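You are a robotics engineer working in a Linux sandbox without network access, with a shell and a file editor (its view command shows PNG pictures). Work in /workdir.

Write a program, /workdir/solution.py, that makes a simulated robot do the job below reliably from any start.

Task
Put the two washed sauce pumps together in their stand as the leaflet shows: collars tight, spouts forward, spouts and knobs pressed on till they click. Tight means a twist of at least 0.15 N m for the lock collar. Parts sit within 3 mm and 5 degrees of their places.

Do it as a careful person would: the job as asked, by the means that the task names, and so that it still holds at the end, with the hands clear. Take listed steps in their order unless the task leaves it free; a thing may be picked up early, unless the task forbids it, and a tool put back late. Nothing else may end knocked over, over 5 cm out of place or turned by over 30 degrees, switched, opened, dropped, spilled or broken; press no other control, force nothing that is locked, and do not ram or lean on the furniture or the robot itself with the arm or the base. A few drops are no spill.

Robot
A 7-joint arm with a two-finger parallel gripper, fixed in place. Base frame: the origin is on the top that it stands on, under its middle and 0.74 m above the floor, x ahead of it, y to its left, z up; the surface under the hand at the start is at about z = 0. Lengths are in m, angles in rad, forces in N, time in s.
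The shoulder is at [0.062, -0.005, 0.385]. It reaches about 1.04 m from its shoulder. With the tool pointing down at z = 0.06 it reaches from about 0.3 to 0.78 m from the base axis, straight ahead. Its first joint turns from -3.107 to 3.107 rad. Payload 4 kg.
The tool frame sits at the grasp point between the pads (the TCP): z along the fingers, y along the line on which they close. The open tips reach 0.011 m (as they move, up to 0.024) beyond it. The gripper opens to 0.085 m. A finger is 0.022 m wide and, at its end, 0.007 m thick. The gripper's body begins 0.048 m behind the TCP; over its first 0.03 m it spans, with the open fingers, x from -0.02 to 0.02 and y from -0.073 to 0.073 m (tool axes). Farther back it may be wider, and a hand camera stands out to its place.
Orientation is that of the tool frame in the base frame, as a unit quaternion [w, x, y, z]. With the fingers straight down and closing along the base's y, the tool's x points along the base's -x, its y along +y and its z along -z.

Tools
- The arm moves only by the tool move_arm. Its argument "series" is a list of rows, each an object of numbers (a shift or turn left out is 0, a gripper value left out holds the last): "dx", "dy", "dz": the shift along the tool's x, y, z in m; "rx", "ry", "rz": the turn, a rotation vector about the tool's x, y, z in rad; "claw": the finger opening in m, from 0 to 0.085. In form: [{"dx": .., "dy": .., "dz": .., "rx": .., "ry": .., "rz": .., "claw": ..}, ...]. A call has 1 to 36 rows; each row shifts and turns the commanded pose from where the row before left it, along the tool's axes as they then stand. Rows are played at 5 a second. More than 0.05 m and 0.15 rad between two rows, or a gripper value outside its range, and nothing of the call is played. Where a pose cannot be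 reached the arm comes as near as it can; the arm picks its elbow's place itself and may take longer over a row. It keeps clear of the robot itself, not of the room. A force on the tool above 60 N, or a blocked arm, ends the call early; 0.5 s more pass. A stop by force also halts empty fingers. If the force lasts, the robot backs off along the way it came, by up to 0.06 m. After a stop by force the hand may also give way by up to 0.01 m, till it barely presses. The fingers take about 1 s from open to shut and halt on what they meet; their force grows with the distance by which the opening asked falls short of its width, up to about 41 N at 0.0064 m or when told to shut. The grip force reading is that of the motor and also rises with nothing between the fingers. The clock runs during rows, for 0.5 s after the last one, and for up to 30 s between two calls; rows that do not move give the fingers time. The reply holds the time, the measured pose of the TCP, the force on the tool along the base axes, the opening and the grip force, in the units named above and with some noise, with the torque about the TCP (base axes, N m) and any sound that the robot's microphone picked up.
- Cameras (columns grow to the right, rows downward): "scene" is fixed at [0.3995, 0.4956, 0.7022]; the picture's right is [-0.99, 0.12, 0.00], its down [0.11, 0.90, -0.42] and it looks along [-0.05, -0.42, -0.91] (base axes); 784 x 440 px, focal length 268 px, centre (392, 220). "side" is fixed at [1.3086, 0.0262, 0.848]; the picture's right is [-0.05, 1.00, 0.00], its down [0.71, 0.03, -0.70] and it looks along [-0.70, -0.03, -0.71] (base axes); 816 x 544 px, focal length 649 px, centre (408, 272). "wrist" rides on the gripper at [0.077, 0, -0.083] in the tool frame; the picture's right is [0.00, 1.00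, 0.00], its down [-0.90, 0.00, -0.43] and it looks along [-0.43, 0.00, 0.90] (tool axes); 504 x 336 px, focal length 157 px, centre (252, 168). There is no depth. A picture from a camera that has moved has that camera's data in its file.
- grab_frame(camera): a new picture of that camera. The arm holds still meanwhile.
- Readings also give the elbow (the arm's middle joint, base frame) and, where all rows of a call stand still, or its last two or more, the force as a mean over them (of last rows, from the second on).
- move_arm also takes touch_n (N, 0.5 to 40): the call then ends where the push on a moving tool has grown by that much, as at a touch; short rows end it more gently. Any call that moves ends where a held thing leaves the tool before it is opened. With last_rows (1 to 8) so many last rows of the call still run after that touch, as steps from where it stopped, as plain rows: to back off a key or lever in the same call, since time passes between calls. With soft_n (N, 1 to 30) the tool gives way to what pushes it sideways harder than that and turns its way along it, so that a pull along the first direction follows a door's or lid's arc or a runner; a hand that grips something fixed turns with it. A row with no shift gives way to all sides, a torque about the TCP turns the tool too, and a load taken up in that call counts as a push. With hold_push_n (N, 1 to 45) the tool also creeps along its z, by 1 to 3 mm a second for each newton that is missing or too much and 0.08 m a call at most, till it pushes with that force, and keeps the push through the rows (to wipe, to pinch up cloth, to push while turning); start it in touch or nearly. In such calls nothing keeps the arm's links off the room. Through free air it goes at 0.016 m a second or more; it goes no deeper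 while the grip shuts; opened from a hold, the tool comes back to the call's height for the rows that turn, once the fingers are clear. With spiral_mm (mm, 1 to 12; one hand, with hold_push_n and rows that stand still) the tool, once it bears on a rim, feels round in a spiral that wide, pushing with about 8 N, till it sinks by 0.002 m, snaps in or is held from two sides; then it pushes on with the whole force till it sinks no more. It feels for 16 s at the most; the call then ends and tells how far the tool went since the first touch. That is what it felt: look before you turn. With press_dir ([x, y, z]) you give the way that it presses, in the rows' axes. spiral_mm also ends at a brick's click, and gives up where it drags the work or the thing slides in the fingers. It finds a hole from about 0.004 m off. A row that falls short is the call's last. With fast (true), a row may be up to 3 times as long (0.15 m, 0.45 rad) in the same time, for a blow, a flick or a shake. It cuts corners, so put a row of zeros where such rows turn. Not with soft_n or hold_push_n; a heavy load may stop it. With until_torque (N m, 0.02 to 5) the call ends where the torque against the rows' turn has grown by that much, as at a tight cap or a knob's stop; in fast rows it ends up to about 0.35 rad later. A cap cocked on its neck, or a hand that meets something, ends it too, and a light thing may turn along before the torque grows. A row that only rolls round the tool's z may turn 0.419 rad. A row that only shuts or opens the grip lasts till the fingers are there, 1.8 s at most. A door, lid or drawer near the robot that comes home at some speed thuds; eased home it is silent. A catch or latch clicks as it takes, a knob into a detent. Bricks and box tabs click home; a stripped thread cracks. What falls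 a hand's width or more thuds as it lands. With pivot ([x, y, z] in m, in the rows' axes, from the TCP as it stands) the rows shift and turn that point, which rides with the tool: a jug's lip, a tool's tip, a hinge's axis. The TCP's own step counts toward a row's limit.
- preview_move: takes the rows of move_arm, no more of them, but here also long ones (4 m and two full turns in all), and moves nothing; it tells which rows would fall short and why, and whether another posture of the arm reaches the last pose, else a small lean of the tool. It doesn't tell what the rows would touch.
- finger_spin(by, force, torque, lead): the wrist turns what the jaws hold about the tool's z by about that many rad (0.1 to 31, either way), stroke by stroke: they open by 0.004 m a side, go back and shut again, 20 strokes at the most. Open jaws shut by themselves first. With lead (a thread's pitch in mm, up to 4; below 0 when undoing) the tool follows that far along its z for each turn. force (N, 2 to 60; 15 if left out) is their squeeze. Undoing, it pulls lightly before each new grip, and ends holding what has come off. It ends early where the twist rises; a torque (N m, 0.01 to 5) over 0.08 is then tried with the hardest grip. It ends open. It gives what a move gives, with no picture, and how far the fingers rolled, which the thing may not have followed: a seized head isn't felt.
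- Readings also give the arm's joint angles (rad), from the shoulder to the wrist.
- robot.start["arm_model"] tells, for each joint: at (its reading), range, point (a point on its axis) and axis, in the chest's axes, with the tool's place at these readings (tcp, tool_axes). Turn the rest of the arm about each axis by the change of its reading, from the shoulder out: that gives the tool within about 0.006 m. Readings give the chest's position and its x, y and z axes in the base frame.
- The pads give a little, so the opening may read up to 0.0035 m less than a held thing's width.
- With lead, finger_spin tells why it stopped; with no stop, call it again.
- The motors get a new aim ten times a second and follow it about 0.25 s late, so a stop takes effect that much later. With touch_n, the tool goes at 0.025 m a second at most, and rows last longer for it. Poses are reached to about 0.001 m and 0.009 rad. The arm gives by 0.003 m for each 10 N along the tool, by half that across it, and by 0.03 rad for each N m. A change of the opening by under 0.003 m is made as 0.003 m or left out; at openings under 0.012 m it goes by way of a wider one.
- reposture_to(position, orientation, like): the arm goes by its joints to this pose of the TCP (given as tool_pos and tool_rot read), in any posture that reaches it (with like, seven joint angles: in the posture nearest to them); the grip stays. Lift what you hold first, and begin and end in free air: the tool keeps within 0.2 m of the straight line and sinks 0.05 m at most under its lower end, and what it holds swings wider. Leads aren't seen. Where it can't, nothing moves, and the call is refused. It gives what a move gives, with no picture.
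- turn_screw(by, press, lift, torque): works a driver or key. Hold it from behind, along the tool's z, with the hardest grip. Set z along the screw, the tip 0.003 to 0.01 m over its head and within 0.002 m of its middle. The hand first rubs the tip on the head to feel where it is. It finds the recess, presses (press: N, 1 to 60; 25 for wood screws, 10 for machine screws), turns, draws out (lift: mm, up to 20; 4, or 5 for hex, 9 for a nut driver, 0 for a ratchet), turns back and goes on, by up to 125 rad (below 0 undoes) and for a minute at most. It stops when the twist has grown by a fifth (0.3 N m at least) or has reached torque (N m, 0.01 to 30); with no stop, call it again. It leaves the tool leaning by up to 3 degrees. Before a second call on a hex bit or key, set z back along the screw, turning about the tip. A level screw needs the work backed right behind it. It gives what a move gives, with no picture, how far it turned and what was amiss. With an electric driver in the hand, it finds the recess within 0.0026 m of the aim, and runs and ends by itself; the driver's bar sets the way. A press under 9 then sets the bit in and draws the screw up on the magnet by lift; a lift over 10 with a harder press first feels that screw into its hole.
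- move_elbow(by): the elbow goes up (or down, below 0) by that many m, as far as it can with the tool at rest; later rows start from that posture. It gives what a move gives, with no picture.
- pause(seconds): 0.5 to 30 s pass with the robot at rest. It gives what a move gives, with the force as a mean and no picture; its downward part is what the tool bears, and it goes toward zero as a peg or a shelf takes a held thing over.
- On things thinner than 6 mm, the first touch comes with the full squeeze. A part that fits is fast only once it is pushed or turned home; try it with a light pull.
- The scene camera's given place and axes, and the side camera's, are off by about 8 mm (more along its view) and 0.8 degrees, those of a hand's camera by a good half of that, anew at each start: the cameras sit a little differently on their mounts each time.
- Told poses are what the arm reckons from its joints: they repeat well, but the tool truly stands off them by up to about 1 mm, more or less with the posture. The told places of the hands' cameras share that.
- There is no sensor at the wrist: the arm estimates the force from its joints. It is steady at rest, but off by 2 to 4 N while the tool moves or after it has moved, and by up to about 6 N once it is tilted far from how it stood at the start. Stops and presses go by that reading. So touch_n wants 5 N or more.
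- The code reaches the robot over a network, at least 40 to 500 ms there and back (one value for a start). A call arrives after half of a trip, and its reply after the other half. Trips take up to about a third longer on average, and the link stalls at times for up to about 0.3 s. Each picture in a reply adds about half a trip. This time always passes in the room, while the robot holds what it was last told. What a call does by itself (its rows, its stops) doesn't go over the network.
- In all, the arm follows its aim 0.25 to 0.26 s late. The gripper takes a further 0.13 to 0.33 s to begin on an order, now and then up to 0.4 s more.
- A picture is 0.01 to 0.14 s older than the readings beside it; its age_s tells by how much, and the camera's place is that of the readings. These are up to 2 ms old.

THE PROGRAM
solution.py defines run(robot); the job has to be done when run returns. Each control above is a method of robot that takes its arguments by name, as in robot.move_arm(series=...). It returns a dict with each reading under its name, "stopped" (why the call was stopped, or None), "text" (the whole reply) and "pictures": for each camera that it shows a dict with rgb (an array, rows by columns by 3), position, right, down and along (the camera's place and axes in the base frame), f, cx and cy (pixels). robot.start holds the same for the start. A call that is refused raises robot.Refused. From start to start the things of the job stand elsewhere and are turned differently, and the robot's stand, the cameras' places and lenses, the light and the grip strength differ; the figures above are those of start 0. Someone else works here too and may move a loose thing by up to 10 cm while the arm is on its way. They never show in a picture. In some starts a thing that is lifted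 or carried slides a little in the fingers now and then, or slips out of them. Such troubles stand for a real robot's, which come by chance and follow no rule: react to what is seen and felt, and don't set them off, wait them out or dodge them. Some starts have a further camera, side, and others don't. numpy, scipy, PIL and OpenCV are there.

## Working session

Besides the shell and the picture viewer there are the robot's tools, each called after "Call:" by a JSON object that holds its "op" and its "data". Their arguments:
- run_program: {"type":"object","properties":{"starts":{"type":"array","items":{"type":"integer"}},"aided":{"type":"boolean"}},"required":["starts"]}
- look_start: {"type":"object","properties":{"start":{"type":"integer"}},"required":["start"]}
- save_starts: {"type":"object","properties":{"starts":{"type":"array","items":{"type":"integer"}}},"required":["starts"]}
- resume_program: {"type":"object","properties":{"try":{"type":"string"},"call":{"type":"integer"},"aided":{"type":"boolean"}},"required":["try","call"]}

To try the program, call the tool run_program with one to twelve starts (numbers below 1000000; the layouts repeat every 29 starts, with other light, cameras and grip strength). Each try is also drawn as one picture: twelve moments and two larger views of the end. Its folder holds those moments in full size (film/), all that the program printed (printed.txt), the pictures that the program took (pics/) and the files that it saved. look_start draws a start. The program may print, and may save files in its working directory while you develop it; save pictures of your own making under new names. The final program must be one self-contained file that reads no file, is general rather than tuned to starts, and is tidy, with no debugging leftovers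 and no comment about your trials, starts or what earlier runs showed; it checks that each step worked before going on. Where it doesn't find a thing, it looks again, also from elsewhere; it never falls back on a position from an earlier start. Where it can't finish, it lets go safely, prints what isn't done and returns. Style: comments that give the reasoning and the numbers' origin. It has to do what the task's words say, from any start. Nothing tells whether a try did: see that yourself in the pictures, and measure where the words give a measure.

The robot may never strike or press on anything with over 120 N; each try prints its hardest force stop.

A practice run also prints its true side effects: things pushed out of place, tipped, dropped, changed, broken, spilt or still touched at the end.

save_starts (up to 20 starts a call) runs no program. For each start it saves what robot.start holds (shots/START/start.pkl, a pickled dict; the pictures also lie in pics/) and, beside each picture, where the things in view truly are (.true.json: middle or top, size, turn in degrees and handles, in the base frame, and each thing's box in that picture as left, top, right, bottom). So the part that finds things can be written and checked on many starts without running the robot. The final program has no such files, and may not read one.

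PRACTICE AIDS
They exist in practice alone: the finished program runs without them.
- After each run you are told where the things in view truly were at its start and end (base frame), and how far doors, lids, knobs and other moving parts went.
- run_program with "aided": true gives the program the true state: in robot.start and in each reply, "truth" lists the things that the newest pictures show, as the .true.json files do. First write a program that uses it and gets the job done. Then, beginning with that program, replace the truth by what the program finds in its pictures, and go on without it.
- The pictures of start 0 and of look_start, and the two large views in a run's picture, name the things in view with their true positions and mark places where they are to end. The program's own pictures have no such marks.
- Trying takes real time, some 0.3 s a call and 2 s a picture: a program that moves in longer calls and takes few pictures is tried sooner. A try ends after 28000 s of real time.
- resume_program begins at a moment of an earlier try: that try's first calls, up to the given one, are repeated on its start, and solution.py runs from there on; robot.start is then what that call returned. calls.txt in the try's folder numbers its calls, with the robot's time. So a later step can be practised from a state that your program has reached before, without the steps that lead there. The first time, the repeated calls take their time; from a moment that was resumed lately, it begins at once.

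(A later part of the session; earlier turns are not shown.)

```bash
cd /workdir && cat src/d_vision.py src/g_find.py
```

```text
# ---------------------------------------------------------------------------
# Pictures, and fitting the shapes to the edges in them.
# ---------------------------------------------------------------------------

class Thing:
    """A thing at a pose, with the pictures that were taken since it last moved."""

    def __init__(self, kind, T, views=()):
        self.kind, self.T, self.views = kind, T, list(views)
        self.mounted = False
        self.level = False
        self.failures = 0

    @property
    def middle(self):
        return apply(self.T, self.kind.middle)


# Hue ranges in degrees. Shade turns orange towards red, so the two overlap a little.
HUES = {'red': (-20, 9), 'orange': (7, 34), 'yellow': (36, 64), 'green': (100, 175),
        'blue': (200, 250)}


def balanced(image):
    """Take out the colour cast: most of what is bright and pale (table, floor, leaflet) is grey."""
    pixels = image[::4, ::4].reshape(-1, 3)
    light = pixels.max(1)
    pale = pixels[(light > np.percentile(light, 50)) & (pixels.min(1) > 0.6 * light)]
    if len(pale) < 50:
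        return image
    grey = np.median(pale, 0)
    return np.minimum(image * (grey.mean() / grey), 255)


def told_pose(picture):
    u, _, v = np.linalg.svd(np.array([picture[k] for k in ('right', 'down', 'along')]).T)
    return pose(picture['position'], u @ v)


class View:
    """A picture. mount is the camera's offset from its told pose, shared by its pictures."""

    def __init__(self, picture, told, mount, tool=None, width=None):
        self.f = picture['f']
        self.centre = np.array([picture['cx'], picture['cy']]) - 0.5
        self.told, self.mount = told, mount
        self.tool, self.width, self.held = tool, width, None
        self.image = balanced(cv2.GaussianBlur(np.asarray(picture['rgb'], np.float32), (0, 0), 0.6))
        self.size = np.array(self.image.shape[1::-1])
        self.masks = {}

    @property
    def T(self):
        return self.told @ pose(self.mount[:3], rot(self.mount[3:]))

    def project(self, P):
        C = apply(inv(self.T), P)
        return self.centre + self.f * C[..., :2] / np.maximum(C[..., 2:], 1e-3)

    def at(self, image, pixels):
        pixels = np.asarray(pixels, np.float32)
        return cv2.remap(image, pixels[..., 0], pixels[..., 1], cv2.INTER_CUBIC,
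                         borderMode=cv2.BORDER_REPLICATE)

    def shows(self, P, others=()):
        """Which points lie in the picture, hidden neither by the hand nor by these things."""
        eye, pixels = self.T[:3, 3], self.project(P)
        shown = ((pixels > 4) & (pixels < self.size - 5)).all(1)
        # A mat counts as thinner than it is, lest it hide the foot of what stands on it.
        blocks = [(t.kind, t.T, -3 * MM if t.kind.colour == 'green' else -0.3 * MM) for t in others]
        if self.tool is not None:
            blocks.append((hand(round(self.width / MM)).seen, self.tool, 1.2 * MM))
        for shape, T, grow in blocks:
            if shown.any():
                back = inv(T)
                shown[shown] = ~shape.hides(apply(back, P[shown]), apply(back, eye), grow)
        return shown

    def mask(self, colour):
        """1 where a pixel has that colour, 0 where not."""
        if colour not in self.masks:
            hue, strength, light = cv2.split(cv2.cvtColor(self.image, cv2.COLOR_RGB2HSV))
            if colour == 'black':
                found = (light < 0.52 * np.percentile(light, 85)) & (strength < 0.4)
            else:
                low, high = HUES[colour]
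                found = ((hue - low) % 360 < high - low) & (light > 25)
                found &= strength > (0.28 if colour == 'green' else 0.42)
            self.masks[colour] = found.astype(np.float32)
        return self.masks[colour]

    def clear(self):
        """1 where the picture shows the room, 0 where it shows the hand or what that holds."""
        if 'clear' not in self.masks:
            mask = np.ones(self.size[::-1], np.float32)
            solids = []
            if self.tool is not None:
                for box in hand(round(self.width / MM)).seen.boxes:
                    corners = list(itertools.product(*box.reshape(2, 3).T))
                    solids.append(apply(self.tool, corners))
            if self.held is not None:
                solids.append(apply(self.held.T, self.held.kind.points))
            for solid in solids:
                hull = cv2.convexHull(self.project(solid).clip(-9999, 9999).astype(np.int32))
                cv2.fillConvexPoly(mask, hull, 0)
            self.masks['clear'] = cv2.erode(mask, np.ones((7, 7)), borderValue=0)
        return self.masks['clear']


class Trace:
    """The edges of one thing that one picture should show."""

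    def __init__(self, thing, view, others):
        self.thing, self.view = thing, view
        eye = view.T[:3, 3]
        local_eye = apply(inv(thing.T), eye)
        P = thing.kind.edges(local_eye)[0]
        index = np.flatnonzero(~thing.kind.hides(P, local_eye))
        self.whole = len(index)
        sight = thing.middle - eye
        near = []
        for other in itertools.chain(others, [view.held] if view.held else []):
            along = np.clip((other.middle - eye) @ sight / (sight @ sight), 0, 1)
            if (other is not thing and norm(eye + along * sight - other.middle)
                    < other.kind.radius + thing.kind.radius):
                near.append(other)
        self.index = index[view.shows(apply(thing.T, P[index]), near)]

    def locate(self):
        """Bring the samples to the thing's present pose; gives their weights."""
        view, T = self.view, self.thing.T
        P, tangent, shade = (a[self.index] for a in
                             self.thing.kind.edges(apply(inv(T), view.T[:3, 3])))
        self.points = apply(T, P)
        self.pixels = view.project(self.points)
        along = view.project(apply(T, P + MM * unit(tangent))) - self.pixels
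        self.normals = unit(along)[:, ::-1] * (1, -1)
        # Light falls from above, so the shades hold only for a thing that is upright.
        lit = view.project(apply(T, P + MM * shade * (T[2, 2] > 0.7))) - self.pixels
        self.signs = np.sign(np.sum(lit * self.normals, 1))
        # Samples less than 3 px apart tell much the same, and share their weight.
        return np.minimum(norm(along) * self.thing.kind.step / 3, 1)

    def slopes(self, reach):
        """The picture's contrast across each edge, at offsets of half a pixel."""
        offsets = np.arange(-reach - 1, reach + 1.01, 0.5)
        lines = self.view.at(self.view.image, self.pixels[:, None]
                             + offsets[:, None] * self.normals[:, None])
        # A lens blurs the light, not the grey values: in these, what is dark looks too small.
        level = lines.mean((1, 2), keepdims=True) + 10
        lines = level * (np.maximum(lines, 0) / level) ** 2.2 / 2.2
        change = lines[:, 2:] - lines[:, :-2]
        return offsets[1:-1], norm(change) * (self.signs[:, None] * change.sum(2) >= 0)

    def equations(self, reach):
        """Offsets to the edges found within reach px, weights, and their derivatives
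        by the thing's motion about its middle and by the camera's mount."""
        weight = self.locate()
        offsets, slope = self.slopes(reach)
        inner = slope[:, 1:-1]
        peak = (inner >= slope[:, :-2]) & (inner > slope[:, 2:])
        appeal = peak * np.sqrt(inner) * np.exp(-(offsets[1:-1] / reach) ** 2)
        best, rows = appeal.argmax(1) + 1, np.arange(len(slope))
        before, top, after = (slope[rows, best + k] for k in (-1, 0, 1))
        offset = offsets[best] + 0.25 * (before - after) / np.minimum(before - 2 * top + after, -1e-6)
        # Grain makes slopes of up to about 4 grey levels; from about 12 on an edge is plain.
        weight = weight * (appeal.max(1) > 0) * top ** 2 / (top ** 2 + 12 ** 2)
        weight = weight / (1 + (offset / (0.4 * reach)) ** 2)
        # The samples of one picture share much of their error: they are worth 20 at the most.
        weight = weight / (1 + weight.sum() / 20) / EDGE_NOISE ** 2
        camera = self.view.T
        C = apply(inv(camera), self.points)
        depth = np.maximum(C[:, 2:], 0.01)
        pull = np.c_[self.normals, -np.sum(self.normals * C[:, :2] / depth, 1)] * self.view.f / depth
        world = pull @ camera[:3, :3].T
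        by_thing = np.c_[world, np.cross(self.points - self.thing.middle, world)]
        return offset, weight, by_thing, -np.c_[pull, np.cross(C, pull)]

    def support(self):
        """For each sample its weight, and how well an edge runs right there (up to 1)."""
        weight = self.locate()
        offsets, slope = self.slopes(3)
        on = slope[:, np.abs(offsets) < 0.6].max(1)
        off = slope[:, np.abs(offsets) > 1.4]
        step = 0.5 * self.normals[:, ::-1] * (1, -1)
        ends = self.view.at(self.view.image, self.pixels[:, None] + np.stack([step, -step], 1))
        lengthwise = norm(ends[:, 0] - ends[:, 1])
        # Grain and clutter change as much along the line as across; a shadow is no sharper
        # on the line than beside it.
        beside = np.minimum(off[:, :4].min(1), off[:, 4:].min(1))
        edge = np.maximum(on - 1.5 * lengthwise - beside, 0)
        return weight, edge / (edge + 0.25 * on + 4)


# An edge is placed to about this many px, counting what the simple shapes leave out.
EDGE_NOISE = 0.6
COARSE, FINE = (5, 4, 3, 2, 2, 1.5), (3, 2, 1.5, 1.5)


def spread(shift, lift, lean, heading):
    """Standard deviations of a pose, from mm and degrees."""
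    return np.array([shift * MM, shift * MM, lift * MM, lean * DEG, lean * DEG, heading * DEG])


def traces(thing, views, others):
    found = (Trace(thing, view, others) for view in views)
    return [trace for trace in found if len(trace.index) > 5]


def nudge(thing, step):
    middle = thing.middle
    thing.T = pose(middle + step[:3], rot(step[3:])) @ pose(-middle) @ thing.T


def fit(thing, views, others, doubt, reaches=FINE, axes=np.eye(3)):
    """Move a thing onto its edges. doubt tells how far off it may be, along these axes."""
    both = np.kron(np.eye(2), axes)
    prior = both @ np.diag(doubt ** -2.0) @ both.T
    moved = np.zeros(6)
    for k, reach in enumerate(reaches):
        if k % 2 == 0:
            seen = traces(thing, views, others)
        normal, right = prior.copy(), -prior @ moved
        for trace in seen:
            offset, weight, J, _ = trace.equations(reach)
            normal += J.T @ (J * weight[:, None])
            right += J.T @ (weight * offset)
        step = np.linalg.solve(normal, right)
        moved += step
        nudge(thing, step)


def support(thing, views, others):
    """How well the pictures bear out a thing's edges (0 to 1), and the share that is in sight."""
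    seen = traces(thing, views, others)
    if not seen:
        return 0.0, 0.0
    weight, good = np.hstack([trace.support() for trace in seen])
    # A few samples prove little, so three blank ones are counted in.
    return weight @ good / (weight.sum() + 3), max(len(t.index) / t.whole for t in seen)


def paint(thing, views, others, colour):
    """The share of a thing's face that has a colour."""
    found = []
    for view in views:
        P = thing.kind.points
        P = P[~thing.kind.hides(P, apply(inv(thing.T), view.T[:3, 3]))]
        # Drawn in a little, as the colours blend at the outline.
        P = apply(thing.T, thing.kind.middle + 0.75 * (P - thing.kind.middle))
        P = P[view.shows(P, [t for t in others if t is not thing])]
        if len(P):
            found.append(view.at(view.mask(colour), view.project(P)[None])[0])
    return float(np.hstack(found).mean()) if found else 0.0


def pads_in(views):
    """The pads in the median of these pictures, in which the room behind them evens out."""
    view = copy.copy(views[0])
    view.image = np.median([view.image for view in views], 0)
    view.told, view.tool = inv(view.tool) @ view.told, None
    return Trace(Thing(PADS, np.eye(4)), view, [])


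def find_pads(views):
    """Shift the camera's mount to where the pads fall best onto their edges, to about 1 mm."""
    pads = pads_in(views)
    pads.locate()
    view, step = pads.view, pads.signs[:, None] * pads.normals
    shifts = np.mgrid[-12:13, -12:13, -18:19:2].reshape(3, -1).T * MM
    C = apply(inv(view.T), pads.points) - shifts[:, None]
    pixels, grey = view.centre + view.f * C[..., :2] / C[..., 2:], view.image.mean(2)
    contrast = view.at(grey, pixels + step) - view.at(grey, pixels - step)
    view.mount[:3] += shifts[np.sqrt(np.maximum(contrast, 0)).sum(1).argmax()]


def calibrate(mount, things, others, reaches):
    """Fit the hand camera's mount together with things that stand level at known heights. They
    tell where it looks; the wide open fingers in the same pictures tell best where it sits."""
    # The mount is told to about 4 mm and half a degree, and the tool's height to a millimetre.
    own = np.diag(np.repeat([4 * MM, 0.5 * DEG], 3) ** -2.0)
    each = np.diag(spread(20, 1, 0.05, 10) ** -2.0)
    pads = pads_in(things[0].views)
    for reach in reaches:
        # The pads count ten times: they are in every picture, and the arm's errors don't move them.
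        offset, weight, _, K = pads.equations(min(reach, 3))
        normal = own + 10 * K.T @ (K * weight[:, None])
        right, parts = 10 * K.T @ (weight * offset) - own @ mount, []
        for thing in things:
            A, B, b = each.copy(), np.zeros((6, 6)), np.zeros(6)
            for trace in traces(thing, thing.views, others):
                offset, weight, J, K = trace.equations(reach)
                A += J.T @ (J * weight[:, None])
                B += J.T @ (K * weight[:, None])
                b += J.T @ (weight * offset)
                normal += K.T @ (K * weight[:, None])
                right += K.T @ (weight * offset)
            normal -= B.T @ np.linalg.solve(A, B)
            right -= B.T @ np.linalg.solve(A, b)
            parts.append((A, B, b))
        step = np.linalg.solve(normal, right)
        mount += step
        for thing, (A, B, b) in zip(things, parts):
            nudge(thing, np.linalg.solve(A, b - B @ step) * (1, 1, 0, 0, 0, 1))


# ---------------------------------------------------------------------------
# Finding things anywhere on the table.
# ---------------------------------------------------------------------------

class Sweep:
    """Pictures laid onto level planes over a patch of the table. What lies in such a plane
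    falls onto the same cells from every point of view; the rest is smeared out."""

    def __init__(self, views, frame, low, high, cell):
        self.views, self.frame, self.low, self.cell = views, frame, np.array(low), cell
        self.size = tuple(np.ceil((np.array(high) - low) / cell).astype(int))
        x, y = np.meshgrid(*(np.arange(n) * cell for n in self.size))
        self.x, self.y = (x + low[0]).astype(np.float32), (y + low[1]).astype(np.float32)
< truncated lines 322-343 >
... weights + weight
        return total / weights

    def edges(self, level, heading):
        """Evidence of an edge in a plane (levels are 6 mm apart) along one of 12 headings."""
        if level not in self.layers:
            total, weights = 0, 0.3
            for weight, image in self._laid(level * 6 * MM, lambda view: view.image):
                gx, gy = (cv2.Sobel(image, -1, *order, ksize=1) for order in ((1, 0), (0, 1)))
                xx, yy, xy = (cv2.transform(v, np.ones((1, 3))) for v in (gx * gx, gy * gy, gx * gy))
                # Twice the gradient's angle, so that dark on light counts like light on dark.
                # It saturates at 25 grey levels, and clutter of all headings cancels out.
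                scale = weight / (xx + yy + 25 ** 2)
                total, weights = total + np.dstack([(yy - xx) * scale, -2 * xy * scale]), weights + weight
            self.layers[level] = cv2.GaussianBlur(total / weights[..., None], (0, 0), 0.6)
        if (level, heading) not in self.layers:
            twice = 2 * heading * np.pi / 12
            along = np.array([[np.cos(twice), np.sin(twice)]])
            self.layers[level, heading] = cv2.transform(self.layers[level], along)
        return self.layers[level, heading]

    def match(self, kind, T):
        """For each cell, how well the kind's edges fit with the pose T moved there."""
        eye = apply(inv(T), EZ * 5)
        P, tangent, _ = kind.edges(eye)
        shown = ~kind.hides(P, eye)
        P, tangent = apply(T, P[shown]), unit(tangent[shown]) @ T[:3, :3].T
        level = np.abs(tangent[:, 2]) < 0.7
        keys = np.c_[P[:, :2] / self.cell, P[:, 2] / (6 * MM),
                     np.arctan2(tangent[:, 1], tangent[:, 0]) * 12 / np.pi][level].round().astype(int)
        keys = keys[::max(1, len(keys) // 70)]
        total = np.zeros(self.size[::-1], np.float32)
        for x, y, z, heading in keys:
            there = np.s_[max(y, 0):min(y, 0) or None, max(x, 0):min(x, 0) or None]
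            here = np.s_[max(-y, 0):min(-y, 0) or None, max(-x, 0):min(-x, 0) or None]
            total[here] += self.edges(max(z, 0), heading % 12)[there]
        return total / len(keys)

    def place(self, row, column):
        return self.frame @ flat(self.x[row, column], self.y[row, column])

    def best(self, kind, T, headings, count=1, bonus=0.0):
        """Scores and poses of the best matches, with the pose T turned to any of these headings.
        bonus is added to each cell's score."""
        score, which = np.full(self.size[::-1], -9.0), np.zeros(self.size[::-1])
        for heading in headings:
            match = self.match(kind, flat(0, 0, 0, heading) @ T) + bonus
            which[match > score] = heading
            score = np.maximum(score, match)
        rows, columns = np.nonzero(score == cv2.dilate(score, np.ones((7, 7))))
        cells = sorted(zip(rows, columns), key=lambda cell: -score[cell])[:count]
        return [(score[cell], self.place(*cell) @ flat(0, 0, 0, which[cell]) @ T) for cell in cells]

    def covers(self, point):
        cell = (apply(inv(self.frame), point)[:2] - self.low) / self.cell
        return (cell > 0).all() and (cell < self.size).all()

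    def only_near(self, x, y, radius):
        return np.where(np.hypot(self.x - x, self.y - y) < radius, 0, -5)


def resting(kind, down, ground=0.0):
    """The kind lying with that side down, its middle over the origin."""
    R = between(down, -EZ) if down[2] < 0.99 else rot(np.pi * EX)
    middle = R @ kind.middle
    return pose((-middle[0], -middle[1], ground - (kind.points @ R[2]).min()), R)


# The mats' middles in the frame of the stand (x forward). They may lie some cm off these.
MAT_PLACES = {PARTS_MAT: (0.0, 0.245), JAR_MAT: (0.0, -0.235)}


def find_bench(views):
    """The stand's frame, roughly, from the two green mats at its sides; and the share of the
    less visible mat that shows."""
    sweep = Sweep(views, np.eye(4), (-0.6, -1.1), (1.2, 1.1), 0.01)
    green = (sweep.colour('green', MAT_TOP) > 0.2).astype(np.float32)
    x, y = np.meshgrid(*[np.arange(-45, 46) * 0.01] * 2)
    best = (-1, None, 0)
    for yaw in np.arange(0, 360, 5) * DEG:
        ahead, left = np.cos(yaw) * x + np.sin(yaw) * y, np.cos(yaw) * y - np.sin(yaw) * x
        shares = []
        for place in MAT_PLACES.values():
            mat = (np.abs(ahead - place[0]) < MAT_HALF[0]) & (np.abs(left - place[1]) < MAT_HALF[1])
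            shares.append(cv2.filter2D(green, -1, (mat / mat.sum()).astype(np.float32),
                                       borderType=cv2.BORDER_CONSTANT))
        # The stand faces the table's front, and so away from the robot.
        score = (shares[0] + shares[1]) * (np.cos(yaw) * sweep.x + np.sin(yaw) * sweep.y > 0)
        cell = np.unravel_index(score.argmax(), score.shape)
        if score[cell] > best[0]:
            best = (score[cell], sweep.place(*cell) @ flat(0, 0, 0, yaw), min(s[cell] for s in shares))
    return best[1:]


def find_fixtures(views, frame, mount):
    """The stand, the two mats and the leaflet. The camera's mount is fitted along with them."""
    sweep = Sweep(views, frame, (-0.5, -0.5), (0.25, 0.5), 4 * MM)
    headings = np.arange(-12, 12.1, 1.5) * DEG
    fixtures = [Thing(kind, sweep.best(kind, np.eye(4), headings, 1, sweep.only_near(*at, 0.09))[0][1], views)
                for kind, at in {STAND: (0, 0), **MAT_PLACES}.items()]
    calibrate(mount, fixtures, fixtures, (8, 6, 5, 4, 4, 3, 3, 2, 2, 2, 1.5, 1.5))
    # The leaflet stands behind the stand and leans back by 31 degrees. Its foot can be mistaken
    # for other lines, so each guess is checked by all four edges in the board's own plane.
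    sweep = Sweep(views, fixtures[0].T, (-0.55, -0.45), (0, 0.45), 4 * MM)
    behind, leaning = sweep.only_near(-0.24, 0, 0.16), up(6 * MM) @ turn(EY, 59 * DEG)
    guesses = [guess for heading in headings for guess in sweep.best(LEAFLET, leaning, [heading], 3, behind)]
    boards = []
    for _, T in sorted(guesses, key=lambda guess: -guess[0])[:30]:
        plane = Sweep(views, T, (-0.32, -0.36), (0.02, 0.36), 4 * MM)
        boards += plane.best(LEAFLET, np.eye(4), [0], 1, np.where(np.abs(plane.x) < 5 * MM, 0, -5))
    boards = [Thing(LEAFLET, T, views) for _, T in sorted(boards, key=lambda board: -board[0])[:6]]
    for board in boards:
        fit(board, views, fixtures, spread(20, 2, 1, 3), (6, 6) + COARSE)
    return fixtures + [max(boards, key=lambda board: support(board, views, fixtures)[0])]


def find_neighbours(views, stand):
    """What stands round the job and must not be touched."""
    sweep = Sweep(views, stand.T, (-0.45, -0.75), (0.1, -0.35), 4 * MM)
    blue = cv2.blur(sweep.colour('blue', MAT_TOP), (60, 30))
    mat = Thing(BLUE_MAT, sweep.best(BLUE_MAT, np.eye(4), np.arange(-9, 10, 1.5) * DEG, 1, 2 * blue)[0][1])
    fit(mat, views, [], spread(5, 0.1, 0.1, 2), COARSE)
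    return [Thing(SURROUNDINGS, stand.T)] + [mat] * (paint(mat, views, [], 'blue') > 0.25)


def ground_under(P, things, margin=0.0):
    """The height of the table under points, or of a mat if they are that far within its edge."""
    height = np.zeros(np.shape(P)[:-1])
    for mat in things:
        if mat.kind in MAT_PLACES:
            height[(np.abs(apply(inv(mat.T), P)[..., :2]) < MAT_HALF - margin).all(-1)] = MAT_TOP
    return height


def float_of(thing, others):
    """How far a thing is above the table and the mats; below 0 if it reaches into them."""
    P = apply(thing.T, thing.kind.points)
    return (P[:, 2] - ground_under(P, others, 2.5 * MM)).min()


def distance_between(a, b):
    return b.kind.distance(apply(inv(b.T) @ a.T, a.kind.points)).min()


def overlap(a, b):
    """How deep two things reach into each other; below 0 if they are apart."""
    apart = norm(a.middle - b.middle)
    if apart > a.kind.radius + b.kind.radius + 0.01:
        return -0.01
    # Two that lie in the same place have no face within the other.
    return max(-distance_between(a, b), -distance_between(b, a), min(a.kind.radius, b.kind.radius) * 0.7 - apart)


def belief(thing, views, others):
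    """How well pictures bear out a thing, by its edges and by its colour. A thing that is
    there gets 0.45 to 0.85; a chance fit on other things seldom gets over 0.4."""
    edges, share = support(thing, views, others)
    edges *= min(2 * share, 1)
    if thing.kind.colour is None:
        return edges
    return np.sqrt(edges * max(paint(thing, views, others, thing.kind.colour), 0))


BELIEVED = 0.41


def turned(kind, T, R):
    """A pose after a rotation, in the base's axes, about the kind's middle."""
    middle = apply(T, kind.middle)
    return pose(middle, R) @ pose(-middle) @ T


def nearest_rest(thing, rests):
    """Of these directions in a thing's frame, the one that points down most; in the base's axes."""
    return thing.T[:3, :3] @ max(rests, key=lambda rest: -thing.T[2, :3] @ rest)


def square_up(thing):
    """Give a round thing the spin in which its y axis is level. A ring has no top or bottom."""
    if thing.kind is BALL:
        thing.T = pose(thing.middle - BALL.middle)
    if thing.kind is RING and thing.T[2, 2] < 0:
        thing.T = turned(RING, thing.T, rot(np.pi * thing.T[:3, 0]))
    if thing.kind.turns == 0:
        thing.T = thing.T @ turn(EZ, np.arctan2(-thing.T[2, 1], -thing.T[2, 0]))


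def lay_down(thing, others):
    """Let a thing sink and tip, in small steps, until it rests on the table and the mats."""
    for _ in range(5):
        P, centre = apply(thing.T, thing.kind.points), apply(thing.T, thing.kind.weight)
        rates = np.c_[np.ones(len(P)), np.cross(P - centre, EZ)[:, :2]]
        rise, *tip = linprog((1, 0, 0), -rates, P[:, 2] - ground_under(P, others, 2 * MM),
                             bounds=[(None, None)] + [(-5 * DEG, 5 * DEG)] * 2).x
        thing.T = pose(centre + rise * EZ, rot((*tip, 0))) @ pose(-centre) @ thing.T
        if norm(tip) < DEG:
            return


def refine(thing, views, others):
    """Fit a loose thing, and give the belief in it. A small one shows its height and lean only
    roughly; on level ground they are known from the way it rests, unless it clearly leans."""
    kind = thing.kind
    square_up(thing)
    level = Thing(kind, turned(kind, thing.T, between(nearest_rest(thing, kind.rests + kind.falls), -EZ)))
    fit(thing, views, others, spread(6, 4, 8, 10), COARSE)
    rating, thing.level = belief(thing, views, others), False
    if kind.radius < 30 * MM:
        P = apply(level.T, kind.points)
        ground = ground_under([thing.middle], others)[0] if P[:, 2].min() < 0.05 else PLATE_TOP
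        level.T[2, 3] += ground - P[:, 2].min()
        fit(level, views, others, spread(6, 0.1, 0.1, 10), COARSE)
        if float_of(level, others) > -1.5 * MM and belief(level, views, others) > rating - 0.05:
            thing.T, thing.level, rating = level.T, True, max(rating, belief(level, views, others))
    square_up(thing)
    return rating


def rate(kind, poses, views, others, rests):
    """Fit a thing from each of these poses, and from the twins of the best. Gives those that are
    upright or near one of the rests, with their ratings, the best first. A pose that only a fall brings
    about needs more proof."""
    def rated(T):
        thing = Thing(kind, T, views)
        rating = refine(thing, views, others)
        usual, unusual = (nearest_rest(thing, some)[2] for some in (kind.rests, rests))
        return rating - 0.06 * (unusual < usual) - 0.05 * (kind.radius < 30 * MM and not thing.level), thing

    found = sorted(map(rated, poses), key=lambda sighting: -sighting[0])
    found += [rated(turned(kind, thing.T, rot(np.pi * thing.T[:3, :3] @ axis)))
              for _, thing in found[:4] for axis in kind.twins]
    found = [(rating, thing) for rating, thing in found if nearest_rest(thing, rests + [-EZ])[2] < -0.69]
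    return sorted(found, key=lambda sighting: -sighting[0])


def guess(kind, sweep, others, bonus, ground, rests):
    """Poses in which the pictures may show a thing of that kind."""
    guesses = []
    for down in rests:
        T = resting(kind, down, ground)
        # Headings so close that the outline moves by 5 mm from one to the next.
        turns = kind.turns if abs(down[2]) > 0.99 else 1
        headings = np.arange(0, 2 * np.pi / turns, 5 * MM / kind.radius) if turns else [0]
        coloured = sweep.colour(kind.colour, apply(T, kind.middle)[2]) if kind.colour else 0
        found = sweep.best(kind, T, headings, 6, bonus + coloured)
        # The best two of each way to rest are always tried.
        guesses += [(score + (k < 2), T) for k, (score, T) in enumerate(found) if score > 0.1]
    poses = [T for _, T in sorted(guesses, key=lambda guess: -guess[0])[:14]]
    # Thin, shiny parts that stand in their seats on the mat show little in a level plane.
    for mat in others:
        if mat.kind is PARTS_MAT and ground < 0.05:
            seats = [mat.T @ flat(x * MM, y * MM, MAT_TOP) for x, y in SEATS.get(kind, ())]
            poses += [T @ turn(EZ, yaw * DEG) for T in seats if sweep.covers(T[:3, 3])
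                      for yaw in range(0, 360 * kind.turns or 1, 30)]
    return poses


def find_parts(sweep, known, wanted, fallen=False, ground=MAT_TOP / 2, hints=()):
    """Up to the wanted number of each kind, lying at about that height beside the known things.
    hints are further poses to try."""
    found = []
    # What lies on a blue mat belongs to another job.
    size = round(0.05 / sweep.cell)
    foreign = cv2.blur(sweep.colour('blue', MAT_TOP), (size, size)) > 0.25
    for kind, count in wanted.items():
        others = known + found
        taken = np.uint8(foreign & (kind not in (JAR, COVER)))
        for other in others:
            P = apply(inv(sweep.frame) @ other.T, other.kind.points)
            if other.kind not in (LEAFLET, PEDESTAL):
                P = P[np.abs(P[:, 2] - ground - 20 * MM) < 8 * MM]
            if len(P) and other.kind not in (*MAT_PLACES, SURROUNDINGS, COVER if ground > 0.05 else None):
                hull = cv2.convexHull(np.int32((P[:, :2] - sweep.low) / sweep.cell))
                cv2.fillConvexPoly(taken, hull, 1)
        rests = kind.rests + kind.falls * fallen
        poses = guess(kind, sweep, others, -5.0 * taken, ground, rests)
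        for rating, thing in rate(kind, poses + list(hints), sweep.views, others, rests):
            # A part that is still at a hinted pose may well be on a peg or a rod.
            stayed = any(norm(thing.middle - apply(T, kind.middle)) < 6 * MM for T in hints)
            solid = [t for t in known + found if t.kind not in MAT_PLACES]
            if count and rating > BELIEVED and (stayed or (
                    all(overlap(thing, t) < min(5 * MM, kind.radius / 5) for t in solid)
                    and -7 * MM < float_of(thing, others) < ground + 8 * MM)):
                found.append(thing)
                count -= 1
    return found
```

```bash
cd /workdir && cat src/j_handle.py
```

```text
# ---------------------------------------------------------------------------
# Finding a part again, taking it and setting it down.
# ---------------------------------------------------------------------------

def look_twice(room, point, distance, target=None):
    """Two near pictures from different directions, which tell heights too."""
    views = [room.look_at(point, distance, target=target)]
    with contextlib.suppress(Trouble):
        views.append(room.look_at(point, distance, unlike=views, target=target))
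    return views


def find_near(room, kind, point, views, reach, left_out=None, hints=()):
    """A thing of that kind within reach of a point, on the table or on a pump's plate, or None."""
    frame = room.of(STAND)[0].T
    centre = apply(inv(frame), point)[:2]
    sweep = Sweep(views, frame, centre - reach, centre + reach, 2 * MM)
    hints = [left_out.T] if left_out else hints
    grounds = [MAT_TOP / 2]
    if kind.radius < 60 * MM and any(t.mounted and norm(t.middle - point) < 0.2 for t in room.of(COVER)):
        grounds.insert(0 if point[2] > 0.1 and left_out else 1, PLATE_TOP)
    # Unless one may have fallen, the usual ways to rest are tried first.
    for fallen, ground in itertools.product((False, True)[kind in room.lost:], grounds):
        for thing in find_parts(sweep, room.others(left_out), {kind: 1}, fallen, ground, hints):
            return thing
    return None


def inspect(room, thing):
    """Measure a loose thing from near by. Someone may have moved it, or one of its neighbours,
    by up to 0.1 m; it is then found again or given up as lost."""
    for _ in range(3):
        point = thing.middle
        views = look_twice(room, point, 0.15 + 0.9 * thing.kind.radius, thing)
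        seen = find_near(room, thing.kind, point, views, 0.025, thing)
        seen = seen or find_near(room, thing.kind, point, views, 0.14, thing)
        if seen is None:
            room.lose(thing)
            raise Trouble(f'the {thing.kind.name} is no longer where it was')
        thing.T, thing.level, thing.views = seen.T, seen.level, views
        for other in room.others(thing):
            if other.kind in KIT and not other.mounted and norm(other.middle - point) < 0.22:
                edges, share = support(other, views, room.others())
                if share > 0.7 and edges < 0.15:
                    other.T = (find_near(room, other.kind, other.middle, views, 0.14, other) or other).T
        if norm(thing.middle - point) < 0.04:
            return


def hunt(room, kind, hints):
    """Look for a missing part: round the place where one was lost, then over the whole bench.
    hints are poses that it may have dropped into."""
    count = len(room.of(kind))
    if kind in room.lost:
        point = room.lost[kind] * (1, 1, 0)
        views = []
        for wish in (EZ, EZ + 0.7 * EY, EZ - 0.7 * EY, EZ + 0.7 * EX):
            with contextlib.suppress(Trouble):
                views.append(room.look_at(point, 0.3, room.of(STAND)[0].T[:3, :3] @ wish, views))
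        thing = views and find_near(room, kind, point, views, 0.22, hints=hints)
        if thing:
            room.things.append(thing)
            return
    for distance in (0.3, 0.39):
        frame = room.of(STAND)[0].T
        search_bench(room, frame, look_over(room, frame, distance), True)
        if len(room.of(kind)) > count:
            return
    raise Missing(f'no {kind.name} was found')


def reach_for(room, choices):
    """Go to just before the first of these plans' grips that the arm can get to."""
    for plan in itertools.islice(choices, 12):
        way = room.way_to(backed(plan.tool, BACK_OFF), plan.opening)
        if way and room.arm.can_follow(way + [plan.tool, shifted(plan.tool, EZ * LIFT)]):
            room.arm.follow(way, plan.opening)
            return plan
    return None


def close_on(room, tool, width):
    """Go the last stretch to a grip, wary of a touch, and shut the fingers on that width."""
    arm = room.arm
    # The force reading wanders by 4 N in motion, so 11 N is a sure touch.
    touched = arm.feel(tool, 11)
    if not touched:
        arm.settle(tool)
        opening = arm.width
        arm.jaws(0)
        if abs(arm.width - width) < 3.5 * MM and arm.width > MM:
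            return
        arm.jaws(opening)
    arm.follow([backed(tool, BACK_OFF)], stride=0.02)
    raise Trouble('the hand met something on its way in' if touched else 'the fingers missed the part')


def take(room, thing, plan):
    """From just before the grip: check the part once more, grip it and lift it."""
    arm, others = room.arm, room.others(thing)
    view = room.snap()
    thing.T = plan.part
    fit(thing, thing.views + [view] * 2, others, spread(2, 0.1, 0.1, 3) if thing.level else spread(2, 1, 2, 3))
    edges, share = support(thing, [view], others)
    if (share > 0.4 and edges < 0.18) or gap(thing.T, plan.part)[0] > 6 * MM:
        raise Trouble(f'the {thing.kind.name} was moved')
    close_on(room, thing.T @ inv(plan.part) @ plan.tool, plan.hold[2])
    room.held, room.hold, room.origin = thing, plan.hold, arm.T
    room.in_hand = between_pads(inv(arm.T) @ thing.T, plan.hold)
    arm.follow([shifted(arm.T, EZ * LIFT)], stride=0.02)


def between_pads(T, hold):
    """A part's pose in the tool frame, once the pads have drawn its hold into their middle plane."""
    a, b = apply(T, hold[:2])
    middle, way = (a + b) / 2, unit(b - a)
    return pose(middle * (1, 0, 1), between(way, unit(way * (1, 0, 1)))) @ pose(-middle) @ T


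def measure_in_hand(room, view):
    """The part can only have slid along the pads and turned between them."""
    kind, others, axes = room.held.kind, room.others(), view.tool[:3, :3]
    # A small part hardly shows its lean, and has no weight to speak of that would swing it.
    swing = (3 if kind.radius > 35 * MM else 0.5) * DEG
    doubt = np.array([1.2 * MM, 0.3 * MM, 0.5 * MM, 0.5 * DEG, swing, 0.5 * DEG])
    if room.hold[3] is None and kind.turns:
        # Held by a round section, it may also have turned about that.
        doubt[3:] = np.maximum(doubt[3:], 5 * DEG * np.abs(room.in_hand[:3, 2]))
    start, grip = view.held.T, view.tool @ up(tip_reach(room.hold[2]) - 8 * MM)
    fits = []
    for slide, angle in itertools.product((0, 4 * MM, 9 * MM), (0, 9 * DEG, -9 * DEG)):
        view.held.T = shifted(grip @ turn(EY, angle) @ inv(grip) @ start, -EZ * slide)
        loose = (2.5 if slide else 1, 1, 4 if slide else 1, 1, 4 * DEG / swing if angle else 1, 1)
        fit(view.held, [view], others, doubt * loose, COARSE, axes)
        # A looser fit always looks a little better; a slide, and more so a swing, has to be plain.
        fits.append((support(view.held, [view], others)[0] - 0.05 * bool(slide) - 0.1 * bool(angle), view.held.T))
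    room.in_hand = between_pads(inv(view.tool) @ max(fits, key=lambda fit: fit[0])[1], room.hold)
    view.held.T = room.held.T = view.tool @ room.in_hand


def aiming_pose(room, place):
    """The tool's pose over a place; a little aside, if the camera then sees the mouth past the part."""
    over = shifted(place.T, EZ * (place.entry + HOVER)) @ inv(room.in_hand)
    mouth = apply(place.T, [(x * MM, y * MM, place.entry) for x in (-9, 9) for y in (-9, 9)])
    obstacles, away = room.obstacles(), unit(over[:3, 0] * (-1, -1, 0))
    for aside in (0, 10, 20, 30) if place.play else ():
        T = shifted(over, away * aside * MM)
        back = inv(T @ room.in_hand)
        if (not room.held.kind.hides(apply(back, mouth), apply(back @ T, LENS)).any()
                and np.isfinite(strain(T)) and obstacles.hand_room(T, room.arm.width, room.load()) > 8 * MM):
            return T
    return over


def take_aim(room, place):
    """From above a place, measure the part and its host in one picture, so that the errors of
    camera and arm cancel. Gives the tool's poses where the two first meet and at the end."""
    view = room.snap()
    measure_in_hand(room, view)
    goal = place.T
    if place.play:
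        host = Thing(place.host.kind, place.host.T)
        fit(host, [view], room.others(place.host), spread(1.2, 0.4, 0.1, 0.7))
        goal = host.T @ place.offset
    mouth = shifted(goal, EZ * place.entry)
    if place.guide:
        rod = Thing(place.guide.kind, goal @ inv(place.T) @ place.guide.T)
        fit(rod, [view], room.others(place.guide), spread(0.5, 0.1, 0.4, 1))
        mouth[:2, 3] = apply(rod.T, EZ * rod.kind.points[:, 2].max())[:2]
    return mouth @ inv(room.in_hand), goal @ inv(room.in_hand)


# After a touch the hand gives way by up to 2 mm; the lowest rim stands 8 mm above its seat.
SEATED = 4.2 * MM


def work_in(room, place, mouth, seat):
    """Lower the part to its seat. Where it stands on a rim, feel round for the way in: first
    along the camera's line of sight, where the aim is least sure. Gives how far it is still up."""
    arm = room.arm

    def on_line(height, aside):
        T = blend(seat, mouth, np.clip((height - seat[2, 3]) / max(place.entry, MM), 0, 1))
        T[2, 3] = height
        return shifted(T, aside)

    def sink(height, aside):
        arm.settle(on_line(height, aside))
        arm.feel(on_line(seat[2, 3] - place.beyond, aside), 7)
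        return arm.T[2, 3]

    if place.shallow:
        # Touch the rim on purpose first. No error in height can then pass for being in.
        aside = unit(mouth[:3, 1] * (1, 1, 0)) * 3.5 * MM
        arm.follow([on_line(mouth[2, 3] + 7 * MM, aside)], stride=0.02)
        error = sink(mouth[2, 3] + 7 * MM, aside) - mouth[2, 3]
        if error > -4.5 * MM:
            mouth, seat = shifted(mouth, EZ * error), shifted(seat, EZ * error)
        arm.follow([on_line(mouth[2, 3] + 3 * MM, aside)])
    else:
        arm.follow([shifted(mouth, EZ * 3 * MM)], stride=0.02)
    sight = unit((arm.T[:3, :3] @ -LENS) * (1, 1, 0))
    pattern = [rot(angle * DEG * EZ) @ sight * ring * 1.2 * place.play for ring, angle in (
        (1, 0), (1, 180), (1, 90), (1, 270), (1.5, 45), (1.5, 225), (1.5, 135), (1.5, 315), (2, 0), (2, 180))]
    centre, steps = np.zeros(3), list(pattern)
    height = sink(mouth[2, 3] + 3 * MM, centre)
    while place.play and height > seat[2, 3] + SEATED and steps:
        aside = centre + steps.pop(0)
        arm.play([shifted(arm.T, EZ * 2.5 * MM)])
        reached = sink(height + 2.5 * MM, aside)
        if reached < height - SEATED:
            centre, height, steps = aside, reached, list(pattern)
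    return arm.T[2, 3] - seat[2, 3]


def let_go(room, opening):
    arm = room.arm
    thing, room.held = room.held, None
    thing.T = arm.T @ room.in_hand
    arm.jaws(opening)
    arm.follow([backed(arm.T, BACK_OFF)], stride=0.02)


def set_down(room, place, opening, forces=()):
    """Carry the held part to a place and set it down there; push it home with these forces."""
    arm, kind = room.arm, room.held.kind
    for _ in range(3):
        room.travel(aiming_pose(room, place))
        mouth, seat = take_aim(room, place)
        if gap(arm.T, mouth)[1] > 2 * DEG:
            # The part hangs askew. Set it straight, and measure again from there.
            arm.follow([aiming_pose(room, place)])
            mouth, seat = take_aim(room, place)
        if abs(arm.width - room.hold[2]) > 4 * MM:
            raise Slipped('the fingers no longer hold the part')
        arm.clicked = False
        if norm((arm.T - mouth)[:2, 3]) > 6 * MM:
            arm.follow([shifted(mouth, EZ * (HOVER - 10 * MM))], stride=0.02)
        short = work_in(room, place, mouth, seat)
        # A part that is well on its rod can't fall off, and finds the rest of the way when let go.
        if short < SEATED or not place.play or (place.guide and short < place.entry - 35 * MM):
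            if forces:
                arm.press(forces)
            let_go(room, opening)
            return
        arm.follow([shifted(arm.T, EZ * (place.entry + HOVER - short))], stride=0.02)
    raise Trouble(f'the {kind.name} would not go in')


def put_aside(room):
    """Free the hand safely: set the part back where it was taken."""
    arm = room.arm
    room.travel(shifted(room.origin, EZ * LIFT))
    arm.feel(shifted(room.origin, -EZ * 2 * MM), 7)
    let_go(room, min(room.hold[2] + 12 * MM, 0.085))


def move_aside(room, thing, rests):
    """Lay a loose thing on one of these rests; whether there was a grip for that."""
    inspect(room, thing)
    plan = reach_for(room, sure_plans(room, thing, rests))
    if plan:
        take(room, thing, plan)
        set_down(room, plan.place, plan.release)
    return bool(plan)


def make_room(room, thing):
    """Move away the loose neighbour that is most in the way of the hand: near, and tall."""
    near = [t for t in room.others(thing) if t.kind in KIT and not t.mounted and distance_between(t, thing) < 0.12]
    for other in sorted(near, key=lambda t: distance_between(t, thing) - t.middle[2] / 2):
        rests = []
        for rest in all_rests(room, other):
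            apart = distance_between(Thing(other.kind, rest.T), thing)
            if apart > distance_between(other, thing) + 0.02:
                rests.append(dataclasses.replace(rest, onward=60 * max(0.12 - apart, 0)))
        if move_aside(room, other, rests):
            return
    raise Trouble(f'no grip on the {thing.kind.name} was found')
```

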